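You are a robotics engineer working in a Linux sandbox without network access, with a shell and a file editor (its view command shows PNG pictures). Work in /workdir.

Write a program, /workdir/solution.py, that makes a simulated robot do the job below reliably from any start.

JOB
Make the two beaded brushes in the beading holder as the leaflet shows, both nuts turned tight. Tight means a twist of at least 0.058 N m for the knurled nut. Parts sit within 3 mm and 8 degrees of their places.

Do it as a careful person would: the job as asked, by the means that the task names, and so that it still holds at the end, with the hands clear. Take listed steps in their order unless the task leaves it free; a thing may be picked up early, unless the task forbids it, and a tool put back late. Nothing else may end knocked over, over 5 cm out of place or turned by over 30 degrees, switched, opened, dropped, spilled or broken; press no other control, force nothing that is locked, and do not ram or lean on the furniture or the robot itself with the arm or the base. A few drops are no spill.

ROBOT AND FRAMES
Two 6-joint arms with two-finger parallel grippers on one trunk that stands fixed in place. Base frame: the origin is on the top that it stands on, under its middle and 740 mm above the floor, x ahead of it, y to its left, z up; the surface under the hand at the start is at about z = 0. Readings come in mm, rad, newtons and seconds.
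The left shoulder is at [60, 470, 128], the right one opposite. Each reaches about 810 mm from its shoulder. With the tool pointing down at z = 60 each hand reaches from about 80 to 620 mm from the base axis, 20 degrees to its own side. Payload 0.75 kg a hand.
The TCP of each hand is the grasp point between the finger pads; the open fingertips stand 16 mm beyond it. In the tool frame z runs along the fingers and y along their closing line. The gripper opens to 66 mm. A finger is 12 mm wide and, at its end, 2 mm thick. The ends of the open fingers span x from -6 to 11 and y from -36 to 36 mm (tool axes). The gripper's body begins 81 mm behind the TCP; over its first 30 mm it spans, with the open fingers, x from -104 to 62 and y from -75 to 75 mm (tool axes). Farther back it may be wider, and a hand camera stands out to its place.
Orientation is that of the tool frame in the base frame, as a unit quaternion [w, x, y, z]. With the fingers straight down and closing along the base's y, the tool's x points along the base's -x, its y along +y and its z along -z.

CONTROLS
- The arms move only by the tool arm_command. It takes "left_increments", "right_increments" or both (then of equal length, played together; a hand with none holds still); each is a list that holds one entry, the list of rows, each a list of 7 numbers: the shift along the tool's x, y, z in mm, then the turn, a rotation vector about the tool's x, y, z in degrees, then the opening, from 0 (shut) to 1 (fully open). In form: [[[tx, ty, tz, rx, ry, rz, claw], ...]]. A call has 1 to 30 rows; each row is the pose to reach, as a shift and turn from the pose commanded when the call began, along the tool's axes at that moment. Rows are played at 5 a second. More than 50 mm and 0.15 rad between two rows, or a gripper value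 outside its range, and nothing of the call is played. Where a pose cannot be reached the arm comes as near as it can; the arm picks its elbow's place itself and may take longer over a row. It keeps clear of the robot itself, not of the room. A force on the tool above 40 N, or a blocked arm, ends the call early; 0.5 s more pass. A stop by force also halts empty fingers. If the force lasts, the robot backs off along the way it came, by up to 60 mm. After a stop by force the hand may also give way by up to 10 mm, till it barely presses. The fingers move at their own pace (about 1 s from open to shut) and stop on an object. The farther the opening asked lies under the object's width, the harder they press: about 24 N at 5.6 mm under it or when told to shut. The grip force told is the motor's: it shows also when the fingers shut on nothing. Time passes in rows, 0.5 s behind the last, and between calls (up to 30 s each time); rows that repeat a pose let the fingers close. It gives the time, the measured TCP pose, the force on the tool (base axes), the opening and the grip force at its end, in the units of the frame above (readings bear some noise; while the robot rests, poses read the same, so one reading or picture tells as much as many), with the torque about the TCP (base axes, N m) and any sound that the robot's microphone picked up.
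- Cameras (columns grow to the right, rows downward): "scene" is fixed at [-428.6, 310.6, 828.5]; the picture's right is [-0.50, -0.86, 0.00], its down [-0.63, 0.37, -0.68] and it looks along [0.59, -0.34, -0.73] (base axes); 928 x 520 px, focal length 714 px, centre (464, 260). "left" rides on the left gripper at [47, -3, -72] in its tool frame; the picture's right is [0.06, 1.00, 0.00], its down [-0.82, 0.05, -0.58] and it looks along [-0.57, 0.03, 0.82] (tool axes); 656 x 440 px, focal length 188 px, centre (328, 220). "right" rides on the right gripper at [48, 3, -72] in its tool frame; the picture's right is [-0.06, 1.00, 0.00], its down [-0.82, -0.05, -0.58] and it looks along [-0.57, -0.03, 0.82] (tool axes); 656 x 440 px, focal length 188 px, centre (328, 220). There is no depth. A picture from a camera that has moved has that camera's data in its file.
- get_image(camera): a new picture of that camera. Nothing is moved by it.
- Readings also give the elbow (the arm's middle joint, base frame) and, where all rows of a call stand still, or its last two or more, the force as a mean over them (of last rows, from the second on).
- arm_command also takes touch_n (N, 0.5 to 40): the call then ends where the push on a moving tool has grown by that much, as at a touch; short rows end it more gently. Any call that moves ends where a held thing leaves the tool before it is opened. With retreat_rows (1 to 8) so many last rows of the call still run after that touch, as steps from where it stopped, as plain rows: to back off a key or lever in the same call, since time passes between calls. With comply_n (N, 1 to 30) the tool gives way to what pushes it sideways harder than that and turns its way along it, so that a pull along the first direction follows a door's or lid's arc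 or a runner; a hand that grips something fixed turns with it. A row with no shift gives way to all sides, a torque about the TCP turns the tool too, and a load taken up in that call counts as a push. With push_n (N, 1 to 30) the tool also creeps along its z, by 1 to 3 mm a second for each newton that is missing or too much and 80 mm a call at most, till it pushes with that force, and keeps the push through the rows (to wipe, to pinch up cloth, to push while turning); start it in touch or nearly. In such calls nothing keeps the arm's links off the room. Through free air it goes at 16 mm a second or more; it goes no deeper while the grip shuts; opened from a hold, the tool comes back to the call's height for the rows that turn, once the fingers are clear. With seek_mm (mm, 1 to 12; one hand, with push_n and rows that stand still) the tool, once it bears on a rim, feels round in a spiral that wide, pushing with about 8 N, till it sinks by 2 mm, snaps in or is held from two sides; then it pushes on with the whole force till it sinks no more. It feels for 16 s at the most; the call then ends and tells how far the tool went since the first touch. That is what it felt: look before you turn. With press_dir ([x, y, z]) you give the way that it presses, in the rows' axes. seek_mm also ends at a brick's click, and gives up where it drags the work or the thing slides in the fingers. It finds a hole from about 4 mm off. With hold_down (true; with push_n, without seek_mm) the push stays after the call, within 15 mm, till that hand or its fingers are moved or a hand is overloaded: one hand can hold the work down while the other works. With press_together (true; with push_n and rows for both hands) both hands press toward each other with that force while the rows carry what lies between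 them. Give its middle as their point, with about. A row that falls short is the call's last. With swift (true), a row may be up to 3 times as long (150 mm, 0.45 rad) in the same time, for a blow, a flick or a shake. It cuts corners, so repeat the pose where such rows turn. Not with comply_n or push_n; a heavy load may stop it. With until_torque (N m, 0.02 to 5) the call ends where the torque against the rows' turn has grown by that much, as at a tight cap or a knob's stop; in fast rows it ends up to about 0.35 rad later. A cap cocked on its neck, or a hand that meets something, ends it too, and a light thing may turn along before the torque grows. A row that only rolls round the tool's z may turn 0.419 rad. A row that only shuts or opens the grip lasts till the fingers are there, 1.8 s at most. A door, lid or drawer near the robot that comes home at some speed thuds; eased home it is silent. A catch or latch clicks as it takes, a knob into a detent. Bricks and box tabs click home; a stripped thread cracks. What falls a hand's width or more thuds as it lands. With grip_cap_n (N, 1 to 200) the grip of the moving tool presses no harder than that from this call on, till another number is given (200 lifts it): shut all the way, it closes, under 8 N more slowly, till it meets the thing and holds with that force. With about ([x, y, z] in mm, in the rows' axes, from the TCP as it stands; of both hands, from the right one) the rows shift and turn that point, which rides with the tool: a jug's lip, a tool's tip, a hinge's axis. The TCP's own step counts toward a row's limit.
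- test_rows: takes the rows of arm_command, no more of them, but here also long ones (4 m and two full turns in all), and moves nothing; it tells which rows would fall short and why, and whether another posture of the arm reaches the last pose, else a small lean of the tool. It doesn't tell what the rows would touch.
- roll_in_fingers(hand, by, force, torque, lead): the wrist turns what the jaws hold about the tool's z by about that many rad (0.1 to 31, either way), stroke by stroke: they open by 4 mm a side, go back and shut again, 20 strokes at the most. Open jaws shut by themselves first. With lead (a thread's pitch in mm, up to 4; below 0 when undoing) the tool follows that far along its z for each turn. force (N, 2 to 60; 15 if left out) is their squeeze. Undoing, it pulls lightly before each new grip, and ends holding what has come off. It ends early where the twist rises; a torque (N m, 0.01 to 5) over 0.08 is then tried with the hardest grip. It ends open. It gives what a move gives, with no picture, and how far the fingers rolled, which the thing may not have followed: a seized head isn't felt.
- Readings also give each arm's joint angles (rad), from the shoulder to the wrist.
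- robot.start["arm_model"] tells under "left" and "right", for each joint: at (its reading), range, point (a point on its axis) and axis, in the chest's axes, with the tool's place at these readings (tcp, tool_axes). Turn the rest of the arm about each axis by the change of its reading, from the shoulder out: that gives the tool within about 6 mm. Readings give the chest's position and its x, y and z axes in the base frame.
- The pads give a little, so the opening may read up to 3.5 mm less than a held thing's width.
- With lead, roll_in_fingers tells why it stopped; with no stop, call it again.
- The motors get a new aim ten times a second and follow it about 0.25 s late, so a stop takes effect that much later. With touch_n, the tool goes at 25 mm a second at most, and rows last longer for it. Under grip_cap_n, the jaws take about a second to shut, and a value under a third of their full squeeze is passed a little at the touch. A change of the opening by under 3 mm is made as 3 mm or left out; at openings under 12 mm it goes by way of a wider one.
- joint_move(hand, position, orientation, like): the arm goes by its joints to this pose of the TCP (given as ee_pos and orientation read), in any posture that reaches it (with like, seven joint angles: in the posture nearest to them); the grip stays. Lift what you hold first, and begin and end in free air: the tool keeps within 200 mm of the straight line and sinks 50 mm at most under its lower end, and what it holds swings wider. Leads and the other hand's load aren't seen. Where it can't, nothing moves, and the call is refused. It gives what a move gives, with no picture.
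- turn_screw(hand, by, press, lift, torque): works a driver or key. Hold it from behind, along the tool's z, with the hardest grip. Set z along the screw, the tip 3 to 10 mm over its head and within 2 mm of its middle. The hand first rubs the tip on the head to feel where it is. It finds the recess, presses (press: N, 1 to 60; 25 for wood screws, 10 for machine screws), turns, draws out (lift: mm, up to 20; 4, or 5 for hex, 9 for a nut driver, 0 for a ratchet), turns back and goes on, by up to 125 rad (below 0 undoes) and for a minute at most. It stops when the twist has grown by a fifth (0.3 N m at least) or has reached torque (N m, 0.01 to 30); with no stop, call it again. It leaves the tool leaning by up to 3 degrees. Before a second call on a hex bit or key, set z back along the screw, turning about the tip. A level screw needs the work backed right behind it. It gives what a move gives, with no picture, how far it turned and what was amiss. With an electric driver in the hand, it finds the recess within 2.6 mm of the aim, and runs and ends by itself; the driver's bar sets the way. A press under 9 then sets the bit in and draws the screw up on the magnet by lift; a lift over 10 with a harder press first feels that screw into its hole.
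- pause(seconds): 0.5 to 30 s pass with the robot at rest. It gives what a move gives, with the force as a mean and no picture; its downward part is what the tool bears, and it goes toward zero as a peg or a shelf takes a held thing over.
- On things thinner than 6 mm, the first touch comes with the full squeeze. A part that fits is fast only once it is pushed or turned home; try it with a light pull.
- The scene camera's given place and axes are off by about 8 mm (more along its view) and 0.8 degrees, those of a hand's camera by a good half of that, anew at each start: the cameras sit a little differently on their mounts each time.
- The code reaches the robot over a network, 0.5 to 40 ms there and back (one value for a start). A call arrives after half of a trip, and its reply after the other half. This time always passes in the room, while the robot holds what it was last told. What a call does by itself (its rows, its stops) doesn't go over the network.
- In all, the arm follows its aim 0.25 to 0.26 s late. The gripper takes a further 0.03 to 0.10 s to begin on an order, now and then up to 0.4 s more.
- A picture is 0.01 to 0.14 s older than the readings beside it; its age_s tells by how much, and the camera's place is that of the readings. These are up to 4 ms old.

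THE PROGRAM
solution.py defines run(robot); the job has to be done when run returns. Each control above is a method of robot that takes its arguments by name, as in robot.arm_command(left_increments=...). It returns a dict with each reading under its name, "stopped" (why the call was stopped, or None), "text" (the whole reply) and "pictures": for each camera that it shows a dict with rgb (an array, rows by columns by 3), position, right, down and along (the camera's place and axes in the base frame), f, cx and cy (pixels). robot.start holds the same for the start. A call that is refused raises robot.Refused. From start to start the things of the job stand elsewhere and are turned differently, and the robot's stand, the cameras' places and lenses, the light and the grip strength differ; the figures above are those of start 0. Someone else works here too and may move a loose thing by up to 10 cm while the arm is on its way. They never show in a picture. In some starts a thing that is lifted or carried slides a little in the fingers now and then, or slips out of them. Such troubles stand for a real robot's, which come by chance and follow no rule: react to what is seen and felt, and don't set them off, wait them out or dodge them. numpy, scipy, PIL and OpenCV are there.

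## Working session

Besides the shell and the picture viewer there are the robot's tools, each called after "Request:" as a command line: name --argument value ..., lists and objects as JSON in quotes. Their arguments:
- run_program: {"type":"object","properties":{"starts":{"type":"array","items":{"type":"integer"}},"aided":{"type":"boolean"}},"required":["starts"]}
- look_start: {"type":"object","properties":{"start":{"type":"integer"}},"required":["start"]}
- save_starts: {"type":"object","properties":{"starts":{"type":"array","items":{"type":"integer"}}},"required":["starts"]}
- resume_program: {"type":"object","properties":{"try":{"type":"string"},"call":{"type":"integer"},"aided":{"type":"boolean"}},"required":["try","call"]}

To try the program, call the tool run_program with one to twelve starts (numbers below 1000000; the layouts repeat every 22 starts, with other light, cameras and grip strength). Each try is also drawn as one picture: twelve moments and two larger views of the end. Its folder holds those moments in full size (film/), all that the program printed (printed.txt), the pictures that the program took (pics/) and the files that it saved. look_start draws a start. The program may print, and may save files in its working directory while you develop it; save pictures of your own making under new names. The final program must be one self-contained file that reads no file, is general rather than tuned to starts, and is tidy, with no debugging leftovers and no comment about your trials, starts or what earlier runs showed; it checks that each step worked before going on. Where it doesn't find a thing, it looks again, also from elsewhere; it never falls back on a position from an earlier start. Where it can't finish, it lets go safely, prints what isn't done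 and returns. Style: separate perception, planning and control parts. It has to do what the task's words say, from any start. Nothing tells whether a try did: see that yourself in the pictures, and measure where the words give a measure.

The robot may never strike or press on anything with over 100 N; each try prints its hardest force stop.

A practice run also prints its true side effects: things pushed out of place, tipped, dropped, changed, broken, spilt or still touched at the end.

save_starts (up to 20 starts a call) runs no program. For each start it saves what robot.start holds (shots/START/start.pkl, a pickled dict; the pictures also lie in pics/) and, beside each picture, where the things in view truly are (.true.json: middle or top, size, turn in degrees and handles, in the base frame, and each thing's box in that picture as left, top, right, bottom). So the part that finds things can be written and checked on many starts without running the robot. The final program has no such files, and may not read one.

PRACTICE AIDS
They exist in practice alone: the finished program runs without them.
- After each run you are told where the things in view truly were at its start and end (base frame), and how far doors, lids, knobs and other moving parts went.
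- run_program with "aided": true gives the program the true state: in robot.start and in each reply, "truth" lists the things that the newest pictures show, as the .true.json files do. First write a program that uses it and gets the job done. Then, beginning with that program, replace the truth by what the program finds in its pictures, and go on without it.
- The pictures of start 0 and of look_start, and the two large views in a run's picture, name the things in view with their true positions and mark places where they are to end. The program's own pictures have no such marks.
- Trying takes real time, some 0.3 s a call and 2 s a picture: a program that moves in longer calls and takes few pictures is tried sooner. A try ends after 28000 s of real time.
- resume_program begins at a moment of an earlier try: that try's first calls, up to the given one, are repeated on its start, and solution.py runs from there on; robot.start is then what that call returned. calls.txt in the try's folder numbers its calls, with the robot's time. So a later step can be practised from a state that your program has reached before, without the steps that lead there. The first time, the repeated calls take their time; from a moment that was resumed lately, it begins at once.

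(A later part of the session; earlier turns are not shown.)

```bash
cd /workdir && cat src/66_nut.py src/68_job.py e8.py devhook.py
```

```text
# ======================================================================================================
# JOB: turning what is on a rod
# ======================================================================================================

STROKE = 5.5


class Screwing:
    """Runs a nut down its rod stroke by stroke and tightens it."""
    AIMED_TWIST = 1.8 * TIGHT_TWIST
    FINE_STEP = 0.08

    def __init__(self, bench, side, level):
        self.bench = bench
        self.arm, self.centre = bench.planner.screwing_arm(side, level)
        self.arm = bench.arms[self.arm]

    def tool_at(self, wrist):
        """The upright tool round the nut, with the wrist at an angle."""
        posture = self.arm.chain.solve(self.centre)
        posture[5] = self.arm.chain.mirror * wrist
        return self.arm.chain.tool(posture)

    def regrip(self, wrist):
        arm = self.arm
        arm.grip(NUT.width + RELEASE_ROOM + 2)
        arm.restore_aim()
        arm.roll(wrist - arm.wrist)
        arm.settle(self.tool_at(wrist), 0.7, 1.2)
        if not NUT.width - 4 < arm.grip(0.0) < NUT.width + 2:
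            raise Trouble("the fingers don't find the nut")

    def friction(self):
        """The twist that the wrist reads when it turns freely."""
        readings = []
        for _ in range(8):
            self.arm.roll(self.FINE_STEP)
            readings.append(self.arm.twist())
        return np.mean(readings[1:])

    def run_down(self):
        """One stroke; tells whether it met resistance."""
        self.regrip(-STROKE / 2)
        try:
            self.arm.roll(STROKE, 0.25, until_torque=0.04)
        except Interrupted:
            return True
        return False

    def tighten(self, friction):
        """Turns on in small steps; tells whether the twist has got to its aim."""
        self.regrip(-1.0)
        twists = []
        for _ in range(22):
            self.arm.roll(self.FINE_STEP)
            twists.append(self.arm.twist() - friction)
            if len(twists) > 2 and np.mean(twists[-3:]) > self.AIMED_TWIST:
                return True
        return False

    def run(self):
        arm, above = self.arm, shift(z=HOVER)
        arm.opening = NUT.width + RELEASE_ROOM + 2
        self.bench.go(arm, arm.chain.solve(above @ self.tool_at(0.0)))
        friction = self.friction()
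        arm.glide(self.tool_at(arm.wrist), 0.3)
        try:
            for _ in range(12):
                if self.run_down() and self.tighten(friction):
                    arm.roll(-SOCKET_PLAY - self.AIMED_TWIST / WRIST_STIFFNESS, 0.1)
                    return
            raise Trouble("the nut doesn't get tight")
        finally:
            arm.grip(NUT.width + RELEASE_ROOM + 2)
            arm.glide(above @ arm.tool)
# ======================================================================================================
# JOB: the leaflet's steps
# ======================================================================================================

class Job:
    ATTEMPTS = 10

    def __init__(self, robot):
        self.bench, self.finder = Bench(robot), None
        self.to_do = list(STEPS)

    @property
    def layout(self):
        return self.bench.layout

    def run(self):
        self.prepare()
        self.build()

    def prepare(self):
        self.finder = Finder(self.bench, self.bench.survey())
        self.clear_round_holder()

    def build(self):
        while self.to_do:
            self.do_step(*self.to_do[0])
            self.to_do.pop(0)

    def clear_round_holder(self):
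        """Moves the parts to a roomier place that the rods would hem in."""
        while self.finder.search(radius=140):
            pass
        steps = {RECIPE[side][level]: (side, level) for side, level in STEPS if level}
        for seen in list(self.layout.stock.things):
            if seen.kind in steps and seen in self.layout.stock.things and self.bench.planner.is_hemmed_in(seen):
                thing = self.finder.inspect(seen)
                if thing and thing.kind in steps and self.bench.planner.is_hemmed_in(thing):
                    self.move(thing, self.bench.planner.relay(thing, *steps[thing.kind], self.finder.coverage.shown), None)

    def move(self, thing, transfer, step):
        """Carries out a transfer; tells whether the thing may have got to its seat."""
        if transfer is None:
            self.layout.stock.forget(thing)
            return False
        handling, side = Handling(self.bench, self.finder, thing, transfer), transfer.target.side
        try:
            handling.take()
            if side:
                handling.mount(*step)
            else:
                handling.set_down()
            return side is not None
        except Trouble as trouble:
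            print(f"Trouble with the {thing.kind.name}: {trouble}")
            was_taken, spot = handling.origin is not None, place(handling.arm.tool)
            was_lost = isinstance(trouble, Lost) or (was_taken and not handling.is_holding)
            if was_lost:
                self.finder.miss(spot)
            else:
                self.bench.planner.shunned.append(transfer.take)
            handling.back_off()
            return was_taken and was_lost and side is not None and length((spot - place(self.layout.seat(*step)))[:2]) < 40

    def do_step(self, side, level):
        kind, self.bench.planner.shunned = RECIPE[side][level], []
        for _ in range(self.ATTEMPTS):
            thing = self.finder.locate(kind)
            if self.move(thing, self.bench.planner.next_move(thing, side, level, self.finder.coverage.shown), (side, level)):
                arm = min(self.bench.arms.values(), key=self.bench.is_parked)
                self.layout.levels[side] = level + 1
                match = self.finder.mounted(side, level, arm.look())
                if match:
                    if kind.shape is NUT:
                        Screwing(self.bench, side, level).run()
                    return
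                self.layout.levels[side] = max(level, 1)
                self.finder.miss(place(self.layout.seat(side, level)))
        raise Trouble(f"the {kind.name} can't be brought to its place")

    def finish(self):
        for arm in sorted(self.bench.arms.values(), key=self.bench.is_parked):
            self.bench.park(arm)


def run(robot):
    job = Job(robot)
    try:
        job.run()
        job.finish()
        print("Both brushes are made.")
    except (Trouble, robot.Refused) as trouble:
        print(f"Giving up: {trouble}.")
        print("Not done: " + ", ".join(f"{RECIPE[side][level].name} ({side})" for side, level in job.to_do))
def show(T): return f'{place(T).round(1)} yaw {heading(-axis_of(T,0))/DEG:.0f} slant {180-slant(axis_of(T,2))/DEG:.0f}'
def g6(a,b): return (gap(a,b)*[1,1,1,57.3,57.3,57.3]).round(1)
def cur():
    for c in _D.calls[::-1]:
        if c[0]=='get_image' : return c[2].get('truth') or []
    return []
def tru(kind,p,far=60):
    c=carry(p,[UP*8.5*(kind.shape is BRUSH)])[0]; T=[t for t in cur() if t['name'] in KINDS and length(c-t['centre'])<far]
    if not T: return 'no truth'
    t=min(T,key=lambda t:length(c-t['centre'])+8*(t['name']!=kind.name))
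    return ('' if t['name']==kind.name else 'WRONG '+t['name'])+f" true-est {(t['centre']-c).round(1)} yaw {t['yaw']:.0f}/{heading(axis_of(p,0))/DEG:.0f} tilt {t['tilt']}/{slant(axis_of(p,2))/DEG:.0f}"
def ms(m): return 'None' if m is None else f'{m.kind.name} {place(m.pose).round(1)} o {m.outline:.2f} b {m.bore:.2f} {tru(m.kind,m.pose)}'
G=globals()
def _insp(r,f,t):
    note('inspect',thing=t,result=copy(r)); log('inspect',t.kind.name,place(t.pose).round(),'->',r and f'{r.kind.name} {place(r.pose).round(1)} q {r.quality:.2f} {tru(r.kind,r.pose)}')
_wrap(Finder,'inspect',_insp)
_wrap(Finder,'search',lambda r,f,radius=0: log('search',r,f.focus.round(),f.coverage.seen.mean().round(2)))
_wrap(Finder,'__init__',lambda r,f,*a: log('stock',[(t.kind.name,place(t.pose).round().tolist(),round(float(t.quality),2)) for t in f.stock.things]))
def _again(r,v,k,p,fl): note('again',thing=k,pose=p,floor=fl,match=r); log('again',ms(r),r and g6(p,r.pose))
_wrap(G,'find_again',_again)
def _held(r,v,k,g):
    a=_D.arm; note('held',thing=k,guess=g,match=r,tool=a.tool); log('held',g6(shift(*place(g)),r.pose@inverse(g)@shift(*place(g))),f'o {r.outline:.2f} b {r.bore:.2f} w',a.width,'blind:',tru(k,a.tool@g))
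_wrap(G,'fit_held',_held)
_wrap(Arm,'look',lambda r,a:setattr(_D,'arm',a))
def _mounted(r,v,k,p): note('mounted',thing=k,pose=p,match=r); log('mounted',ms(r),'share',tint_share([v],k,p,2*(k.shape is BRUSH)).round(2),tru(k,p))
_wrap(G,'find_mounted',_mounted)
_wrap(Handling,'__init__',lambda r,h,b,f,t,tr: log('==',t.kind.name,tr.hand,f'cost {tr.cost:.0f}',tr.target.side,'take',show(tr.take),'put',show(tr.put)))
_wrap(Arm,'grip',lambda r,a,o,**k: log('grip',round(o,1),r) if o==0 else None)
def _glide(r,a,goal,speed=.4,learn=True,**k):
    if not learn: log('  glide',place(goal)[2].round(1),'miss',a.miss(goal).round(1))
_wrap(Arm,'glide',_glide)
def _roll(r,a,ang,per_row=.4,**k):
    if abs(ang)>.1: log('  roll',round(ang,2),'wrist',a.wrist.round(2),'twist',a.twist().round(2))
    else: _D.tw.append(round(float(a.twist()),2))
_D.tw=[]
_wrap(Arm,'roll',_roll)
def _tw(r,*a): log('twists',r,_D.tw); _D.tw=[]
_wrap(Screwing,'friction',_tw); _wrap(Screwing,'tighten',_tw)
def _scr(r,s):
    s.arm.look(); log('after screwing',[(t['name'][:6],t['centre'],t['yaw']) for t in cur() if t['name'] in KINDS and t['centre'][2]>60])
_wrap(Screwing,'run',_scr)
_wrap(Job,'prepare',lambda r,j: checkpoint(j,'prep'))
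_old_step=Job.do_step
def _step(j,side,level):
    checkpoint(j,f'{side}{level}'); _old_step(j,side,level)
Job.do_step=_step
def print(*a): log('PRINT',*a); _print(*a)
def dev_main(robot):
    if 'RESUME' not in G: return _real_run(robot)
    job=restore(RESUME); job.build(); job.finish()


# ---------------------------------------------------------------- dev only
import pickle, time, sys, traceback, io
np.set_printoptions(precision=2, suppress=True, linewidth=190)
_LOG = open('log.txt', 'w'); _print = print
def log(*a):
    _print(f'[{_D.n} {_D.clock:.0f}s]', *a, file=_LOG, flush=True)
class _Dev:
    n = 0; clock = 0; calls = []; notes = []; truth = {}
_D = _Dev()
class _Proxy:
    def __init__(s, r):
        s._r = r; s.start = r.start; s.Refused = r.Refused
        _D.calls.append(('start', None, s._slim(r.start)))
    def _slim(s, o):
        o = dict(o)
        if 'pictures' in o: o['pictures'] = {c: {k: v for k, v in p.items() if k != 'rgb'} for c, p in o['pictures'].items()}
        for t in o.get('truth') or []: _D.truth[t['name']] = t
        return o
    def __getattr__(s, name):
        if name.startswith('_'): raise AttributeError(name)
        def f(**k):
            _D.n += 1
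            o = getattr(s._r, name)(**k)
            _D.calls.append((name, k, s._slim(o))); _D.clock = o.get('clock', _D.clock)
            if o.get('stopped'): log('STOPPED', name, o['stopped'])
            if name not in ('get_image', 'test_rows'):
                for l in o['text'].split('\n'):
                    if not l.startswith(('left_', 'right_', 'chest', 'clock', 'left joints allow', 'right joints allow', 'truth', 'stops so far', 'stopped in')) and l.strip(): log('TEXT', name, l[:300])
            return o
        return f
class _P(pickle.Pickler):
    def persistent_id(s, o):
        if isinstance(o, _Proxy): return ('robot',)
        if isinstance(o, Kind): return ('kind', o.name)
        if isinstance(o, Shape): return ('class', next(k for k in ('ROUND','DISC','BARREL','CUBE','NUT','BRUSH') if globals()[k] is o))
        if isinstance(o, type) and globals().get(o.__name__) is o and o.__module__ == __name__: return ('class', o.__name__)
    def reducer_override(s, o):
        if isinstance(o, View): return View, (o.rgb, o.focal, o.centre, o.pose, o.table)
        return NotImplemented
class _U(pickle.Unpickler):
    def persistent_load(s, p): return _D.proxy if p[0] == 'robot' else KINDS[p[1]] if p[0] == 'kind' else globals()[p[1]]
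def dump(o, f):
    with open(f, 'wb') as h: _P(h).dump(o)
def note(kind, **k):
    _D.notes.append(dict(kind=kind, n=_D.n, **k))
def checkpoint(job, name):
    dump((job, _D.n), f'ck_{name}.pkl'); log('CHECKPOINT', name, 'call', _D.n)
def restore(path):
    job, _D.n = _U(open(path, 'rb')).load(); return job
def _wrap(cls, name, after):
    f = cls[name] if isinstance(cls, dict) else getattr(cls, name)
    def g(*a, **k):
        r = f(*a, **k); after(r, *a, **k); return r
    if isinstance(cls, dict): cls[name] = g
    else: setattr(cls, name, g)
_wrap(Arm, 'look', lambda v, a: note('view', hand=a.name, read=a.read.copy(), pose=v.pose, table=v.table, width=a.width, tool=a.tool))
_wrap(Arm, 'follow', lambda r, a, P, learn=True, **k: note('follow', hand=a.name, read=a.read.copy(), aim=a.aim.copy(), way=a.way.copy(), known=a.aim_is_known, learn=learn, rows=len(P), err=P[-1] - a.joints, miss=a.miss(a.chain.tool(P[-1])), weight=a.chain.weight(a.read)))
_real_run = globals().get('run')
def run(robot):
    _D.proxy = _Proxy(robot); t = time.time()
    try:
        dev_main(_D.proxy)
    except BaseException:
        traceback.print_exc(file=_LOG); _LOG.flush(); _print(traceback.format_exc()[-200:])
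    finally:
        dump((_D.calls, _D.notes), 'log.pkl'); _print(f'calls {_D.n} clock {_D.clock:.0f} real {time.time() - t:.0f}')
```

```bash
cd /workdir && cat src/34_parts.py src/30_vision.py
```

```text
# ======================================================================================================
# PERCEPTION: fitting shapes to pictures
# ======================================================================================================

class Silhouette:
    """The convex outline of one piece of a shape in a picture."""

    def __init__(self, corners, pixels, tint, depth):
        hull = cv2.convexHull(pixels.astype(np.float32), returnPoints=False)[:, 0]
        loop = np.r_[hull, hull[0]]
        sides = np.diff(pixels[loop], axis=0)
        self.loop, self.tint, self.depth = corners[loop], tint, depth
        self.normals = unit(sides)[:, ::-1] * (1, -1)
        self.limits = np.sum(self.normals * pixels[hull], axis=1)
        self.run = np.r_[0, np.cumsum(length(sides))]

    def marks(self):
        """Points spread evenly along it, in the shape's frame, with the outward normals in the picture."""
        count = int(np.clip(self.run[-1] / 2, 24, 70))
        along = (np.arange(count) + 0.5) / count * self.run[-1]
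        points = np.stack([np.interp(along, self.run, column) for column in self.loop.T], axis=-1)
        return points, self.normals[np.searchsorted(self.run, along) - 1]

    def covers(self, pixels):
        return (pixels @ self.normals.T - self.limits).max(axis=1) < 1


def outline(view, kind, pose):
    """For each piece of a thing: its tint, the points of its outline that no nearer piece hides and no
    like piece surrounds, their pixels, and their normals."""
    eye, silhouettes = place(inverse(pose) @ view.pose), []
    for corners, tint in zip(kind.shape.pieces, kind.tints):
        pixels = view.project(carry(pose, corners))
        if not np.isnan(pixels).any():
            depth = np.abs(corners[:, Z].mean() - eye[Z]) - np.ptp(corners[:, Z]) / 2
            silhouettes.append(Silhouette(corners, pixels, tint, depth))
    for own in silhouettes:
        points, normals = own.marks()
        pixels = view.project(carry(pose, points))
        free = view.shows(pixels, 3)
        for other in silhouettes:
            if other is not own and (other.depth < own.depth or other.tint == own.tint):
                free &= ~other.covers(pixels + normals)
        if free.any():
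            yield own.tint, points[free], pixels[free], normals[free]


def contrast(first, second):
    """How much two colours differ; tint counts more than shade."""
    change = first - second
    along = np.sum(change * unit(first + second), axis=-1)
    return np.sqrt((0.3 * along) ** 2 + np.maximum(np.sum(change ** 2, axis=-1) - along ** 2, 0))


def outline_edges(view, tint, pixels, normals, reach):
    """Offsets from an outline to the edges at which a thing stands out from the table or the wood, or
    else at which its tint ends; and which of the outline's points are not lost to the black robot."""
    offsets, (inner, before, after, outer) = profiles(view, pixels, normals, reach)
    inner, outer, strength = Colours(inner), Colours(outer), contrast(before, after)
    stands_out = (length(inner.tint - outer.tint) > 0.07) | (inner.light > 1.25 * outer.light)
    on_backdrop = best_edges(offsets, strength, stands_out & outer.backdrop & (inner.light > 20), 2.0)
    on_clutter = best_edges(offsets, strength, inner.are(tint) & ~outer.are(tint) & ~outer.black, 3.0)
    open_to_view = ~outer.black[:, len(offsets) // 2]
    return np.where(open_to_view, np.where(np.isnan(on_backdrop), on_clutter, on_backdrop), np.nan), open_to_view


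def find_bore(view, pixel, radius, reach):
    """The darkest spot of a bore's size near a pixel, and how dark it is against its surround (0 to 1)."""
    steps = np.arange(-np.ceil(reach + 2.5 * radius), np.ceil(reach + 2.5 * radius) + 0.1, 0.5)
    offsets = grid(steps, steps).reshape(len(steps), len(steps), 2)
    light = sample(view.colour, pixel + offsets).max(axis=-1)
    size = 2 * int(2.4 * radius) + 1
    closed = cv2.morphologyEx(light, cv2.MORPH_CLOSE, cv2.getStructuringElement(cv2.MORPH_ELLIPSE, (size + 6, size + 6)))
    depth = 1 - (light + 5) / (closed + 5)
    smooth = cv2.GaussianBlur(depth, (0, 0), radius) * (length(offsets) <= reach)
    peak = np.unravel_index(np.argmax(smooth), smooth.shape)
    middle = offsets[peak]
    for _ in range(3):
        weights = np.clip(depth / (smooth[peak] + 1e-6) - 0.35, 0, 0.4) * (length(offsets - middle) < 1.5 * radius) + 1e-9
        middle = np.tensordot(weights, offsets, 2) / weights.sum()
    return pixel + middle, float(smooth[peak])


@dataclass
class End:
    """The end of a part that faces a camera, and the darkest spot that the picture shows near it."""
    view: View
    point: np.ndarray
    has_bore: bool
    pixel: np.ndarray
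    darkness: float

    @classmethod
    def seen(cls, view, shape, pose, reach):
        facing = axis_of(pose, Z) @ unit(view.eye - place(pose))
        point = np.sign(facing) * (shape.height / 2 - BORE_MOUTH_DEPTH) * UP
        pixel = view.project(carry(pose, [point]))[0]
        if shape is BRUSH or abs(facing) < 0.45 or not view.shows(pixel):
            return None
        radius = BORE_RADIUS * view.focal / length(place(pose) - view.eye)
        return cls(view, point, np.sign(facing) in shape.mouths, *find_bore(view, pixel, radius, reach))

    def miss(self, pose):
        return self.view.project(carry(pose, [self.point]))[..., 0, :] - self.pixel

    def support(self, pose):
        dark = np.clip((self.darkness - 0.25) / 0.2, -1, 1)
        return (dark if length(self.miss(pose)) < 2 else -1.0) if self.has_bore else -dark


def displaced(pose, steps):
    """A pose shifted, and turned about its own middle, along the axes of the frame it is given in."""
    return shift(*place(pose)) @ nudge(steps) @ shift(*-place(pose)) @ pose


@dataclass
class Match:
    """How a kind of thing fits the pictures: its pose, the share of its outline that lies on edges, and
    the support for its bore being where the pose has it, from -1 to 1."""
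    kind: Kind
    pose: np.ndarray
    outline: float = 0.0
    bore: float = 0.0

    @property
    def score(self):
        return self.outline + 0.3 * self.bore


def fit_shape(views, kind, pose, spread, floor=None, reaches=(6, 3, 2)):
    """Moves a thing until it fits the pictures. Spread tells how far the pose may be off; a thing that
    rests on a floor keeps in touch with that height."""
    values, prior, shape = np.zeros(6), np.diag(np.array(spread, float) ** -2), kind.shape
    for reach in reaches:
        current, edges, open_count = displaced(pose, values), [], 0
        for view in views:
            for tint, points, pixels, normals in outline(view, kind, current):
                found, open_to_view = outline_edges(view, tint, pixels, normals, reach)
                good, open_count = np.isfinite(found), open_count + open_to_view.sum()
                edges.append((view, points[good], (pixels + found[:, None] * normals)[good], normals[good]))
        edge_count = sum(len(edge[1]) for edge in edges)
        if edge_count < 4:
            return Match(kind, pose)
        ends = [end for end in (End.seen(view, shape, current, reach + 1) for view in views) if end]

        def residuals(steps):
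            poses = displaced(pose, steps)
            rows = [np.sum((view.project(carry(poses, points)) - pixels) * normals, axis=-1)
                    for view, points, pixels, normals in edges]
            rows += [np.tile(end.miss(poses), 5) for end in ends if end.has_bore and end.darkness > 0.3]
            if floor is not None:
                rows.append(np.tile((place(poses)[:, Z] - shape.reach_down(poses) - floor)[:, None], 30))
            return np.concatenate(rows, axis=-1)

        values, errors, _ = robust_fit(residuals, values, prior, 0.3 * reach, rounds=3)
    pose = displaced(pose, values)
    on_edges = np.exp(-0.5 * (errors[:edge_count] / 0.7) ** 2).sum()
    return Match(kind, pose, on_edges / (open_count + 4), sum(end.support(pose) for end in ends) / max(len(ends), 1))


def inner_points(corners):
    """Points well inside a piece."""
    middle = corners.mean(axis=0)
    return middle + (corners[::max(len(corners) // 24, 1)] - middle) * 0.7


def tint_share(views, kind, poses, piece=0):
    """How much of a piece of a thing shows its tint where these poses have it."""
    points = carry(poses, inner_points(kind.shape.pieces[piece]))
    colours = [Colours(sample(view.colour, view.project(points))) for view in views]
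    shown = sum(each.are(kind.tints[piece]).sum(axis=-1) for each in colours)
    return shown / (sum((~each.black).sum(axis=-1) for each in colours) + 3)


# ======================================================================================================
# PERCEPTION: telling loose things apart
# ======================================================================================================

def is_upright(kind, pose):
    """Whether a part stands ready to go onto a rod."""
    return max(-mouth * pose[Z, Z] for mouth in kind.shape.mouths or (0,)) > np.cos(6 * DEG)


def standing_turns(shape):
    if shape is NUT:
        return turn(Y, np.array([0, np.pi]))
    return turn(Z, np.arange(0, 90, 22.5) * DEG if shape is CUBE else np.zeros(1))


def lying_turns(shape):
    return turn(Z, np.arange(0, 360 if shape is NUT else 180, 22.5) * DEG) @ turn(Y, np.pi / 2)


def leaning_turns(shape):
    return turn(Z, np.arange(0, 360, 45) * DEG) @ turn(Y, 30 * DEG)


def refit(views, kind, pose, floor):
    """Fits a thing anew that is known to lie about so. Only what leans on something may change its slant."""
    shape, slanting = kind.shape, 3 * DEG < np.arcsin(min(abs(pose[Z, Z]), 1)) < 87 * DEG
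    if shape is BRUSH:
        return fit_shape(views, kind, pose, (5, 5, 0.3, 0.004, 0.004, 0.1), None, (8, 5, 3, 2))
    spin = 0.3 if shape is CUBE or abs(pose[Z, Z]) < 0.99 else 0.001
    if slanting:
        return fit_shape(views, kind, pose, (5, 5, 3, 0.3, 0.3, spin))
    return fit_shape(views, kind, pose, (5, 5, 1, 0.003, 0.003, spin), floor)


def golden_support(views, match):
    """How far the colour inside a golden part speaks for its kind: the yellow bead is plain and vivid."""
    if match.kind.tint != "golden":
        return 0.0
    inside = carry(match.pose, inner_points(match.kind.shape.corners))
    tints = chroma(np.vstack([sample(view.colour, view.project(inside)) for view in views]))
    yellowness = (-np.median(tints.sum(axis=1)) - 0.45) / 0.1
    return 0.1 * np.clip(yellowness, -1, 1) * (1 if match.kind.shape is BARREL else -1)


def identify_part(views, tint, spot, floor):
    """The match that explains best what lies at a place: standing, lying or, with several views, leaning."""
    kinds = [kind for kind in KINDS.values() if kind.tint == tint and kind.shape is not BRUSH]
    stances = [(standing_turns, 0, 0.06), (lying_turns, 0, 0.0)] + [(leaning_turns, 2, -0.12)] * (len(views) > 1)
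    ranked = []
    for turns_of, raised, favour in stances:
        for kind in kinds:
            for pose in kind.shape.resting(turns_of(kind.shape), spot[X], spot[Y], floor + raised):
                match = refit(views, kind, pose, floor)
                upside_down = match.pose[Z, Z] < -0.9
                ranked.append((match.score + golden_support(views, match) + favour - 0.2 * upside_down, match))
        best = max(ranked, key=lambda entry: entry[0])[1]
        if best.outline > 0.5 and best.bore > 0.5 and (best.kind.shape is not NUT or turns_of is lying_turns):
            break
    return best


def identify_brush(views, kind, spot, floor, cradles):
    """The best match of a brush whose bristles are at a place, in a cradle or lying on the floor."""
    turns = turn(Z, np.arange(0, 360, 8) * DEG) @ BRUSH_LYING
    ferrules = spot - BRISTLES_MIDDLE * axis_of(turns, Z)
    poses = np.concatenate([cradles, BRUSH.resting(turns, ferrules[:, X], ferrules[:, Y], floor)])
    shares = np.minimum(tint_share(views, kind, poses, 0), 1.5 * tint_share(views, kind, poses, 1))
    shares[:len(cradles)] *= 1.3 * (length(carry(cradles, [BRISTLES_MIDDLE * UP])[:, 0] - spot) < 45)
    matches = {i: refit(views, kind, poses[i], floor) for i in np.argsort(-shares)[:3] if shares[i] > 0.3}
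    best = max(matches, key=lambda i: matches[i].outline + 0.15 * (i < len(cradles)), default=None)
    return matches.get(best, Match(kind, poses[0]))


def is_certain(match, view_count):
    """Whether a match needs no further view: standing beads show at once, all else takes more."""
    if match is None or match.outline < 0.45:
        return False
    if match.kind.shape is BRUSH:
        return True
    return is_upright(match.kind, match.pose) and match.bore > 0.3 and view_count > (match.kind.shape is NUT)


def find_again(view, kind, pose, floor):
    """The match of a thing that should lie as it did; None if it doesn't."""
    match = refit([view], kind, pose, floor)
    return match if match.outline > 0.3 and tint_share([view], kind, match.pose) > 0.15 else None


def fit_held(view, kind, guess):
    spread = (3, 1, 3, 0.02, 0.1, 0.02) if kind.shape is BRUSH else (3, 0.4, 3, 0.01, 0.1, 0.01)
    return fit_shape([view], kind, guess, spread, None, (8, 5, 3, 2))


def find_held(view, kind, guess):
    """The pose of a held thing, which may slide and pivot between the fingers; all is in the tool frame."""
    fit_held(view, kind, guess)
    return guess


def find_mounted(view, kind, pose):
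    """The match of a part at its seat; None if it isn't there."""
    if not view.shows(view.project([place(pose)])[0], 25):
        return None
    return fit_shape([view], kind, pose, (1, 1, 1, 0.003, 0.003, 0.2))
# ======================================================================================================
# PERCEPTION: pictures
# ======================================================================================================

def picture_pose(picture):
    """The camera's pose as the picture tells it: x to the right, y down, z along the view."""
    pose = shift(*picture["position"])
    pose[:3, :3] = Rotation.from_matrix(np.stack([picture[k] for k in ("right", "down", "along")], 1)).as_matrix()
    return pose


def chroma(rgb):
    """The logarithms of red and of blue over green; shade leaves them nearly as they are."""
    logs = np.log(rgb + 8.0)
    return logs[..., ::2] - logs[..., 1:2]


class Colours:
    """Colours that are scaled so that the table in full light is (100, 100, 100)."""

    def __init__(self, values):
        self.values, self.tint, self.light = values, chroma(values), values.mean(axis=-1)
        self.hue, self.strength = heading(self.tint) / DEG, length(self.tint)

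    def are(self, name):
        """Whether they have one of the TINTS, or the table's own."""
        if name == "table":
            return (length((self.tint - (0.01, -0.02)) / (0.08, 0.13)) < 1) & (self.light > 30) & (self.light < 145)
        (low, high), (least, most) = TINTS[name]
        return (((self.hue - low) % 360 < high - low) & (self.strength > least) & (self.strength < most)
                & (self.light > (48 if name == "pale" else 24)))

    @cached_property
    def backdrop(self):
        return self.are("table") | self.are("wood")

    @cached_property
    def black(self):
        """The robot's own colour."""
        return (self.light < 24) | ((self.light < 38) & ~self.backdrop & (self.strength < 0.27))


def table_colour(rgb, seed=None):
    """The colour of the table, which is the greenest of the large areas, in this camera's cast."""
    pixels = cv2.blur(rgb, (3, 3))[::3, ::3].reshape(-1, 3).astype(np.float32)
    pixels = pixels[pixels.mean(axis=1) > 60]
    tints = chroma(pixels)
    if seed is None:
        low, high = np.percentile(tints[:, 0], (2, 8))
        seed = np.median(pixels[(tints[:, 0] >= low) & (tints[:, 0] <= high)], axis=0)
    for _ in range(4):
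        near = length((tints - chroma(seed)) / (0.05, 0.09)) < 1
        if near.sum() > 600:
            seed = np.median(pixels[near], axis=0)
    return seed


@dataclass
class View:
    """A picture with its camera. Colours are judged against the table's."""
    rgb: np.ndarray
    focal: float
    centre: np.ndarray
    pose: np.ndarray
    table: np.ndarray

    @classmethod
    def of(cls, picture, pose, table=None):
        centre = np.array([picture["cx"], picture["cy"]]) - 0.5
        return cls(picture["rgb"], picture["f"], centre, pose, table_colour(picture["rgb"], table))

    @cached_property
    def colour(self):
        return cv2.GaussianBlur(self.rgb.astype(np.float32), (0, 0), 0.6) * np.float32(100 / self.table)

    @cached_property
    def colours(self):
        return Colours(cv2.GaussianBlur(self.colour, (0, 0), 0.7))

    @property
    def eye(self):
        return place(self.pose)

    def seen_from(self, frame):
        """The same picture with its camera's pose given in another frame."""
        view = copy(self)
        view.pose = inverse(frame) @ self.pose
        return view

    def project(self, points, pose=None):
        """Pixels of points in the base frame; NaN for those behind the camera."""
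        local = carry(inverse(self.pose if pose is None else pose), points)
        depth = np.where(local[..., 2:] > 5, local[..., 2:], np.nan)
        return local[..., :2] / depth * self.focal + self.centre

    def rays(self, pixels):
        flat = (np.asarray(pixels) - self.centre) / self.focal
        return unit(np.concatenate([flat, np.ones_like(flat[..., :1])], axis=-1) @ self.pose[:3, :3].T)

    def at_height(self, pixels, z):
        """Where the pixels' rays meet a level plane."""
        rays = self.rays(pixels)
        return self.eye + rays * ((z - self.eye[Z]) / rays[..., Z])[..., None]

    def shows(self, pixels, border=0):
        return np.all((pixels >= border) & (pixels <= np.array(self.rgb.shape[1::-1]) - 1 - border), axis=-1)


def sample(image, pixels):
    """The image's values at these pixels, and zero outside it."""
    pixels = np.nan_to_num(pixels, nan=-9.0).clip(-9, 9999).astype(np.float32)
    rows = pixels.reshape(-1, pixels.shape[-2], 2)
    values = cv2.remap(np.asarray(image, np.float32), rows, None, cv2.INTER_LINEAR)
    return values.reshape(pixels.shape[:-1] + image.shape[2:])


EDGE_STEP = 0.5


def profiles(view, pixels, normals, reach):
    """Colours along lines across an outline: the offsets, and for each offset the colour a little
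    inside it, just inside it, just outside it and a little outside it."""
    offsets = np.arange(-reach - 2, reach + 2.01, EDGE_STEP)
    colours = sample(view.colour, pixels[:, None] + offsets[:, None] * normals[:, None])
    return offsets[4:-4], (colours[:, :-8], colours[:, 3:-5], colours[:, 5:-3], colours[:, 8:])


def best_edges(offsets, strength, allowed, least):
    """On each line, the offset of the strongest allowed edge, nearer ones being preferred, or NaN."""
    before, here, after = strength[:, :-2], strength[:, 1:-1], strength[:, 2:]
    peaks = allowed[:, 1:-1] & (here >= before) & (here >= after) & (here > least)
    best = np.argmax(peaks * here * np.exp(-0.5 * (offsets[1:-1] / offsets[-1]) ** 2), axis=1)
    pick = np.arange(len(best)), best
    bend = np.minimum(before[pick] - 2 * here[pick] + after[pick], -1e-6)
    return np.where(peaks[pick], offsets[1:-1][best] + 0.5 * EDGE_STEP * (before[pick] - after[pick]) / bend, np.nan)


def robust_fit(residuals, values, prior, scale, rounds=4):
    """Values near zero (prior: their inverse covariance) that make most residuals small.
    Gives them, the residuals, and the normal equations of the residuals alone."""
    for _ in range(rounds):
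        errors, jacobian = map(np.nan_to_num, slopes(residuals, values))
        weighted = jacobian.T / (scale ** 2 + errors ** 2)
        information, pull = weighted @ jacobian, weighted @ (jacobian @ values - errors)
        values = np.linalg.solve(information + prior, pull)
    return values, residuals(values[None])[0], (information, pull)
```

```bash
cd /workdir && cat src/42_grasps.py src/44_planner.py src/38_layout.py
```

```text
# ======================================================================================================
# PLANNING: grasps
# ======================================================================================================

HOVER = 42.0
FINGER_ROOM = 14.0
RELEASE_ROOM = 9.0
ROD_GRIP = 23.0


def load_balls(shape, held):
    """A held thing as balls in the tool frame."""
    if shape is BRUSH:
        own = np.vstack([balls(0, (-5, 5), np.arange(-52, 0, 11), 8), balls(0, 0, np.arange(10, ROD_TIP, 9), 3)])
    else:
        own = balls(0, 0, 0, min(shape.width, shape.height) / 2)
    return np.c_[carry(held, own[:, :3]), own[:, 3]]


def spins(shape):
    """Turns about its own axis that leave a shape as it is."""
    return turn(Z, np.arange(0, 360, {CUBE: 90, BRUSH: 180}.get(shape, 15)) * DEG)


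def equivalents(shape, pose):
    """All frames that describe a thing as it lies."""
    if shape not in (CUBE, BRUSH) and abs(pose[Z, Z]) < 0.99:
        pose = pointing(place(pose), axis_of(pose, Z))
    frames = pose @ spins(shape)
    return np.concatenate([frames, frames @ turn(Y, np.pi)]) if len(shape.mouths) == 2 else frames


@dataclass
class Grasps:
    """Ways to take a thing: frames on it, poses of such a frame in the tool frame, and a cost for each
    pair of a hold and a frame."""
    frames: np.ndarray
    holds: np.ndarray
    costs: np.ndarray

    @property
    def takes(self):
        return self.frames @ inverse(self.holds)[:, None]


def part_hold(half_height, tilt, roll=0.0, along=FINGERTIP[X]):
    """The pose of an upright part in the tool frame, with the fingertips clear of what it stands on."""
    past_middle = (half_height - 1.8 - 5 * np.abs(np.sin(tilt)) - 16 * np.abs(np.sin(roll))) / np.cos(tilt)
    return shift(along, 0, FINGERTIP[Z] - np.clip(past_middle, 1.5, 6)) @ turn(X, roll) @ turn(Y, tilt - np.pi)


NUT_HOLD = part_hold(NUT.height / 2, 0.0, along=0.0)


def exact_grasps(shape, pose, for_screwing=False):
    """Grasps in which the fingers lie along the thing, so that it can be turned over or fitted. A brush is
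    held by its rod, best with the camera on the side of its head."""
    frames = equivalents(shape, pose)
    if shape is BRUSH:
        tilts, rolls = grid((-62, -55, -48, -41, -34, 34, 41, 48, 55, 62), (0, 9, -9, 17, -17, 24, -24)).T
        holds = shift(FINGERTIP[X], 0, 9) @ turn(Y, tilts * DEG - np.pi) @ shift(z=-ROD_GRIP) @ turn(Z, rolls * DEG)
        costs = np.abs(np.abs(tilts) - 48) / 3 + 8 * (tilts < 0)
    elif for_screwing:
        holds, costs = NUT_HOLD[None], np.zeros(1)
    else:
        tilts = np.array((0, 6, -6, 12, -12, 22, -22, 32, -32, -37, 41, -41, -45, 49, -49, 53))
        holds, costs = part_hold(shape.height / 2, tilts * DEG), np.abs(tilts) / 2.5
    return Grasps(frames, holds, costs[:, None] + np.zeros(len(frames)))


def rough_grasps(shape, pose):
    """Grasps from any side, which only serve to fetch a part out of a cramped place."""
    frames = shift(*place(pose)) @ turn(Z, np.arange(0, 360, 7.5) * DEG)
    spans = np.ptp(carry(inverse(frames) @ pose, shape.corners)[..., Y], axis=-1)
    tilts, rolls = grid((0, 5, -5, 10, -10, 17, -17, 25, -25, 35, -35, 45, -45), (0, 10, -10)).T
    costs = (8 + np.abs(tilts) / 5 + np.abs(rolls) / 2)[:, None] + 2.5 * (spans - spans.min())
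    return Grasps(frames, part_hold(shape.reach_down(pose), tilts * DEG, rolls * DEG), costs)


def as_gripped(planned, measured):
    """The pose in which the shut fingers hold a thing that lies so between the open ones: they centre
    it, and square it as planned, but leave its pitch."""
    pitch = gap(inverse(planned), inverse(measured))[3 + Y]
    return shift(measured[X, 3], planned[Y, 3], measured[Z, 3]) @ turn(Y, -pitch) @ shift(*-place(planned)) @ planned


def crowding(space, tools, floor, lifts):
    """A cost for each pose of the tool that is reached straight from above, through the given heights
    over it: infinite where something is in the way, and small where there is room all round."""
    postures = np.array([space.chain.solve(shift(z=lift) @ tools) for lift in lifts])
    ease, lopsided = space.chain.ease(postures).min(axis=0), np.abs(axis_of(tools, Y)[..., Z])
    possible = (ease > 0) & (axis_of(tools, Z)[..., Z] < -0.42) & (lopsided < 0.42)
    possible &= np.ptp(np.nan_to_num(postures), axis=0).max(axis=-1) < 1.2
    room = np.full(ease.shape, np.inf)
    for level in postures:
        if possible.any():
            body, tips = space.split_gaps(level[possible], floor)
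            room[possible] = np.minimum(room[possible], body)
            possible[possible] = (body > 2.5) & (tips > 0)
    return np.where(possible, np.maximum(22 - room, 0) ** 2 / 9 + 25 * (np.maximum(0.3 - ease, 0) + lopsided), np.inf)


def take_costs(space, takes, floor):
    return crowding(space, takes, floor, (0, 14, HOVER))


@dataclass
class Target:
    """Where a thing is to go: its possible poses, the height that it then rests on, how far above that
    the straight way down begins, and the side whose socket it is, if any."""
    poses: np.ndarray
    floor: float
    descent: float
    side: str = None

    def puts(self, space, held):
        """The tool's poses on setting it down, with their costs."""
        tools = self.poses @ inverse(held)
        return tools, crowding(space, tools, self.floor, np.linspace(0, self.descent, 4))


@dataclass
class Transfer:
    """A way to move a thing: the hand, the thing's pose in the tool frame, the tool's poses on taking it
    and on setting it down, and the target."""
    hand: str
    held: np.ndarray
    take: np.ndarray
    put: np.ndarray
    target: Target
    cost: float


def cheapest(transfers):
    return min(filter(None, transfers), key=lambda transfer: transfer.cost, default=None)


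def plan_transfer(hand, taking, putting, pose, floor, grasps, target):
    """The cheapest transfer of a thing, or None. Taking and putting are the arm's spaces then; the
    target's poses are those of the grasps' frames."""
    takes, best = grasps.takes, None
    costs = grasps.costs + take_costs(taking, takes, floor)
    for k in np.argsort(costs.min(axis=1)):
        if costs[k].min() >= (best.cost if best else np.inf):
            break
        puts, put_costs = target.puts(putting, grasps.holds[k])
        wrist_turns = np.nan_to_num(taking.chain.solve(takes[k])[:, None, 5] - taking.chain.solve(puts)[:, 5])
        totals = costs[k][:, None] + put_costs + 0.6 * np.abs(wrist_turns)
        i, j = np.unravel_index(np.argmin(totals), totals.shape)
        if np.isfinite(totals[i, j]):
            own = replace(target, poses=target.poses @ inverse(grasps.frames[i]) @ pose)
            best = cheapest([best, Transfer(hand, inverse(takes[k, i]) @ pose, takes[k, i], puts[j], own, totals[i, j])])
    return best
# ======================================================================================================
# PLANNING: where to look from, and which move to make
# ======================================================================================================

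SIGHT_ORIGIN, SIGHT_LINE = np.array([47.0, 0.0, -72.0]), np.array([-0.163, 0.0, 0.987])
SIGHT_TURNS = grid(np.arange(0, 360, 20), np.arange(-40, 41, 10)) * DEG
YAWS = turn(Z, np.arange(0, 360, 15) * DEG)

# Costs: of a transfer that is still easy, of going by way of the table, and of a take that has failed.
EASY, RELAY, SHUNNED = 30.0, 25.0, 60.0


def ready_turns(shape):
    """The turns in which a thing lies ready to be brought to its seat."""
    return YAWS @ BRUSH_LYING if shape is BRUSH else YAWS


def table_target(shape, turns, spot):
    return Target(shape.resting(turns, spot[X], spot[Y], 0.0), 0.0, HOVER)


def parking(chain):
    """The posture in which an arm waits, out of the other's way."""
    return chain.solve(tool_down(chain.shoulder * (1, 1, 0) + (220, -20 * np.sign(chain.shoulder[Y]), 230), 0.0))


class Planner:
    """Plans for one arm at a time, with the other one parked."""

    def __init__(self, layout, chains):
        self.layout, self.chains = layout, chains
        self.shunned = []

    def space(self, hand, opening, *but):
        other = next(chain for name, chain in self.chains.items() if name != hand)
        return Space(self.chains[hand], self.layout.solids(*but) + arm_solids(other, parking(other)), opening)

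    def viewpoints(self, hand, opening, spot, distance, wanted_slant, earlier):
        """Postures that show a spot clear of the fingers, with costs; earlier eyes are to be avoided."""
        ranges = distance * np.array([1.0, 1.25, 1.6])[:, None]
        tools = (tool_down(spot, *SIGHT_TURNS.T)[:, None] @ shift(*-(SIGHT_ORIGIN + SIGHT_LINE * ranges).T)).reshape(-1, 4, 4)
        postures = self.chains[hand].solve(tools)
        eyes = carry(tools, [SIGHT_ORIGIN])[:, 0]
        usable = self.chains[hand].ease(postures) > 0.05
        usable[usable] = in_sight(eyes[usable], spot, self.layout.screens(), 4.0)
        postures, eyes = postures[usable], eyes[usable]
        if not usable.any():
            return postures, np.zeros(0)
        room, lines = self.space(hand, opening).clearance(postures), unit(eyes - spot)
        costs = (np.abs(slant(lines) - wanted_slant) / DEG + 70 * (length(eyes - spot) / distance - 1)
                 + 1.5 * np.maximum(32 - room, 0) + 25 * ~in_sight(eyes, spot + 14 * lines, self.layout.screens(), 12.0))
        for eye in earlier:
            costs += 1.2 * np.maximum(60 - np.arccos(np.clip(lines @ unit(eye - spot), -1, 1)) / DEG, 0)
        return postures[room > 14], costs[room > 14]

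    def transfer(self, thing, grasps, target):
        """The cheapest transfer by either arm, or None."""
        width, floor = thing.kind.shape.width, self.layout.floor(thing.middle)
        for take in self.shunned:
            apart = gap(take, grasps.takes)
            is_alike = (length(apart[..., :3]) < 20) & (length(apart[..., 3:]) < 20 * DEG)
            grasps = replace(grasps, costs=grasps.costs + SHUNNED * is_alike)
        return cheapest(
            plan_transfer(hand, self.space(hand, width + FINGER_ROOM, thing),
                          self.space(hand, width + RELEASE_ROOM, thing, target.side), thing.pose, floor, grasps, target)
            for hand in self.chains)

    def direct(self, thing, side, level):
        """The transfer that brings a thing to its seat, or None."""
        shape = thing.kind.shape
        if shape is BRUSH:
            floor, descent = HOLDER_TOP + COLLAR_TOP, HEAD_LENGTH + 20
        elif is_upright(thing.kind, thing.pose):
            floor, descent = HOLDER_TOP + stack_height(side, level), ROD_TIP - stack_height(side, level) + 20
        else:
            return None
        target = Target(self.layout.seat(side, level) @ spins(shape), floor, descent, side)
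        return self.transfer(thing, exact_grasps(shape, thing.pose, shape is NUT), target)

    def staging_spots(self, thing, near, cells, count=7):
        """Places among these cells on the bare table that have room all round, best first."""
        cells = cells[(cells[:, Z] < 10) & (cells[:, X] > -30)] * (1, 1, 0)
        low, high = (distances(self.layout.solids(thing), cells + z * UP).min(axis=1) for z in (10, 110))
        needed = 85 if thing.kind.shape is BRUSH else 40
        costs = (0.12 * length(cells - near) + 0.05 * length(cells - thing.middle)
                 + 0.6 * np.maximum(needed + 25 - low, 0) + 0.5 * np.maximum(115 - high, 0))
        costs[low < needed] = np.inf
        spots = []
        while len(spots) < count and np.isfinite(costs.min()):
            spots.append(cells[np.argmin(costs)])
            costs[length(cells - spots[-1]) < 65] = np.inf
        return spots

    def stagings(self, thing, spot):
        """Transfers to a spot on the table, the most useful first: one that makes the thing ready for its
        seat, one that lays down a nut that stands on its head, and one that leaves a part as it is."""
        shape, grasps = thing.kind.shape, exact_grasps(thing.kind.shape, thing.pose)
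        yield self.transfer(thing, grasps, table_target(shape, ready_turns(shape), spot))
        if shape is NUT and thing.pose[Z, Z] < -0.9:
            yield self.transfer(thing, grasps, table_target(shape, np.concatenate([YAWS @ turn(Y, k * np.pi / 2) for k in (1, -1)]), spot))
        if shape is not BRUSH:
            target = Target(shift(*spot[:2], shape.reach_down(thing.pose)) @ YAWS, 0.0, HOVER)
            yield self.transfer(thing, rough_grasps(shape, thing.pose), target)

    def relay(self, thing, side, level, cells):
        """The transfer to a place on the table from which a thing goes on best, or None. Its cost includes
        that of going on."""
        best = None
        for number, spot in enumerate(self.staging_spots(thing, place(self.layout.seat(side, level)), cells)):
            for transfer in filter(None, self.stagings(thing, spot)):
                if best is None or transfer.cost + RELAY < best.cost:
                    best = cheapest([best, self.with_way_on(thing, transfer, side, level)])
                if transfer.cost < 1.5 * EASY:
                    break
            if best and best.cost < RELAY + EASY * (1 + number / 2):
                break
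        return best

    def with_way_on(self, thing, transfer, side, level):
        """A transfer to the table, narrowed to the pose from which the thing goes on best."""
        shape = thing.kind.shape
        puts, costs = transfer.target.puts(self.space(transfer.hand, shape.width + RELEASE_ROOM, thing), transfer.held)
        others = Planner(replace(self.layout, stock=Stock([each for each in self.layout.stock.things if each is not thing])), self.chains)
        if is_upright(thing.kind, transfer.put @ transfer.held):
            onward = others.onward_cost(replace(thing, pose=transfer.put @ transfer.held), side, level)
            return replace(transfer, cost=transfer.cost + RELAY + onward)
        options = [replace(transfer, put=put, target=replace(transfer.target, poses=pose[None]), cost=(
            transfer.cost + cost - costs.min() + RELAY + others.onward_cost(replace(thing, pose=pose), side, level)))
            for put, pose, cost in list(zip(puts, transfer.target.poses, costs))[::2] if cost < costs.min() + 10]
        return cheapest(options)

    def onward_cost(self, thing, side, level):
        """What it would cost to bring a thing to its seat, or first to stand it up."""
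        shape = thing.kind.shape
        if shape is BRUSH or is_upright(thing.kind, thing.pose):
            extra, transfer = 0.0, self.direct(thing, side, level)
        else:
            extra, transfer = RELAY, self.transfer(thing, exact_grasps(shape, thing.pose), table_target(shape, YAWS, thing.middle))
        return extra + (transfer.cost if transfer else 5 * EASY)

    def next_move(self, thing, side, level, cells):
        """The best next move of a thing on its way to its seat, or None."""
        direct = self.direct(thing, side, level)
        return direct if direct and direct.cost < RELAY + EASY else cheapest([direct, self.relay(thing, side, level, cells)])

    def refuge(self, hand, kind, held, tool, cells):
        """A target on the table for a thing that is held and can't go on, in whatever way it may lie."""
        shape = kind.shape
        thing, space = Thing(kind, tool @ held, 0.0, 0.0), self.space(hand, shape.width + RELEASE_ROOM)
        for turns in (ready_turns(shape), YAWS @ turn(Y, np.pi) @ shift(*-place(held)) @ held):
            for spot in self.staging_spots(thing, thing.middle, cells):
                target = table_target(shape, turns, spot)
                if np.isfinite(target.puts(space, held)[1].min()):
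                    return target
        raise Trouble(f"there is no place to put the {kind.name} down")

    def screwing_arm(self, side, level):
        """The arm that is most at ease upright over a nut, and a pose of its tool round the nut."""
        tools = self.layout.seat(side, level) @ spins(NUT) @ inverse(NUT_HOLD)
        hand = max(self.chains, key=lambda name: self.chains[name].ease(self.chains[name].solve(tools)).max())
        return hand, tools[0]

    def is_hemmed_in(self, thing):
        """Whether a part is harder to take once the brushes stand beaded in the holder, and hard at that."""
        built = Planner(replace(self.layout, levels=dict.fromkeys(RECIPE, len(RECIPE["left"]))), self.chains)
        later = built.least_take_cost(thing)
        return later > EASY and not later < self.least_take_cost(thing) + 5

    def least_take_cost(self, thing):
        grasps, floor = exact_grasps(thing.kind.shape, thing.pose), self.layout.floor(thing.middle)
        spaces = [self.space(hand, thing.kind.shape.width + FINGER_ROOM, thing) for hand in self.chains]
        return min(np.min(grasps.costs + take_costs(space, grasps.takes, floor)) for space in spaces)
# ======================================================================================================
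# PERCEPTION: all that is known of the table
# ======================================================================================================

@dataclass
class Layout:
    """The station's pose, the leaflet's pose in the station's frame, the arms' shoulders, the loose things,
    and how many parts each socket has got."""
    station: np.ndarray
    leaflet: np.ndarray
    shoulders: list
    stock: Stock = field(default_factory=Stock)
    levels: dict = field(default_factory=lambda: dict.fromkeys(RECIPE, 0))

    def seat(self, side, level):
        return self.station @ seat(side, level)

    def floor(self, spot):
        return floor_under(self.station, spot)

    def furniture(self):
        feet = [solid.moved(shift(*shoulder[:2])) for shoulder in self.shoulders for solid in ARM_FOOT]
        station = [*WOODWORK, *FITTINGS, *(solid.moved(self.leaflet) for solid in LEAFLET)]
        return [solid.moved(self.station) for solid in station] + list(POST) + feet

    def stacks(self):
        """What stands in the sockets; a rod is named after its side."""
        solids = []
        for side, level in self.levels.items():
            if level:
                solids += [cylinder("stack", (0, SOCKET_Y[side], HOLDER_TOP), (0, SOCKET_Y[side], HOLDER_TOP + height), radius)
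                           for height, radius in ((COLLAR_TOP, 13.5), (stack_height(side, level), 11))]
                solids.append(cylinder(side, (0, SOCKET_Y[side], HOLDER_TOP), (0, SOCKET_Y[side], HOLDER_TOP + ROD_TIP), 2))
        return [solid.moved(self.station) for solid in solids]

    def screens(self):
        """The fixed things that hide what lies behind them."""
        return [solid for solid in self.furniture() + self.stacks() if solid.name not in ("pin", *RECIPE)]

    def solids(self, *but):
        """All obstacles, but for some loose things or the rods of some sides."""
        loose = [solid for thing in self.stock.things if thing not in but for solid in thing.solids]
        return self.furniture() + [solid for solid in self.stacks() if solid.name not in but] + loose


class Coverage:
    """Which places on the table the hands' cameras have shown from near by."""
    RANGE = 300.0

    def __init__(self, layout):
        cells = grid(np.arange(-140, 481, 20), np.arange(-620, 621, 20), 9)
        cells[:, Z] += [layout.floor(cell) for cell in cells]
        self.cells = cells[distances(layout.screens(), cells).min(axis=1) > 7]
        self.seen, self.ever_seen = np.zeros((2, len(self.cells)), bool)

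    def add(self, view, screens):
        pixels = view.project(self.cells)
        shown = view.shows(pixels, 12) & (length(self.cells - view.eye) < self.RANGE) & (view.rays(pixels)[:, Z] < -0.5)
        shown &= sample(view.colours.black, pixels) < 0.5
        shown[shown] = in_sight(view.eye, self.cells[shown], screens, 4.0)
        self.seen |= shown
        self.ever_seen |= shown

    @property
    def shown(self):
        return self.cells[self.ever_seen]

    def mark(self, spot, radius, seen):
        self.seen[length((self.cells - spot)[:, :2]) <= radius] = seen

    def next_spot(self, around, radius):
        """The unseen place near a spot that has most unseen ones round it; None if there is none."""
        apart = length((self.cells - around)[:, :2])
        wanted = ~self.seen & (apart < radius)
        if not wanted.any():
            return None
        cells, weights = self.cells[wanted], np.exp(-apart[wanted] / 110)
        return cells[np.argmax(np.exp(-0.5 * (length(cells[:, None] - cells) / 60) ** 2) @ weights)]
```

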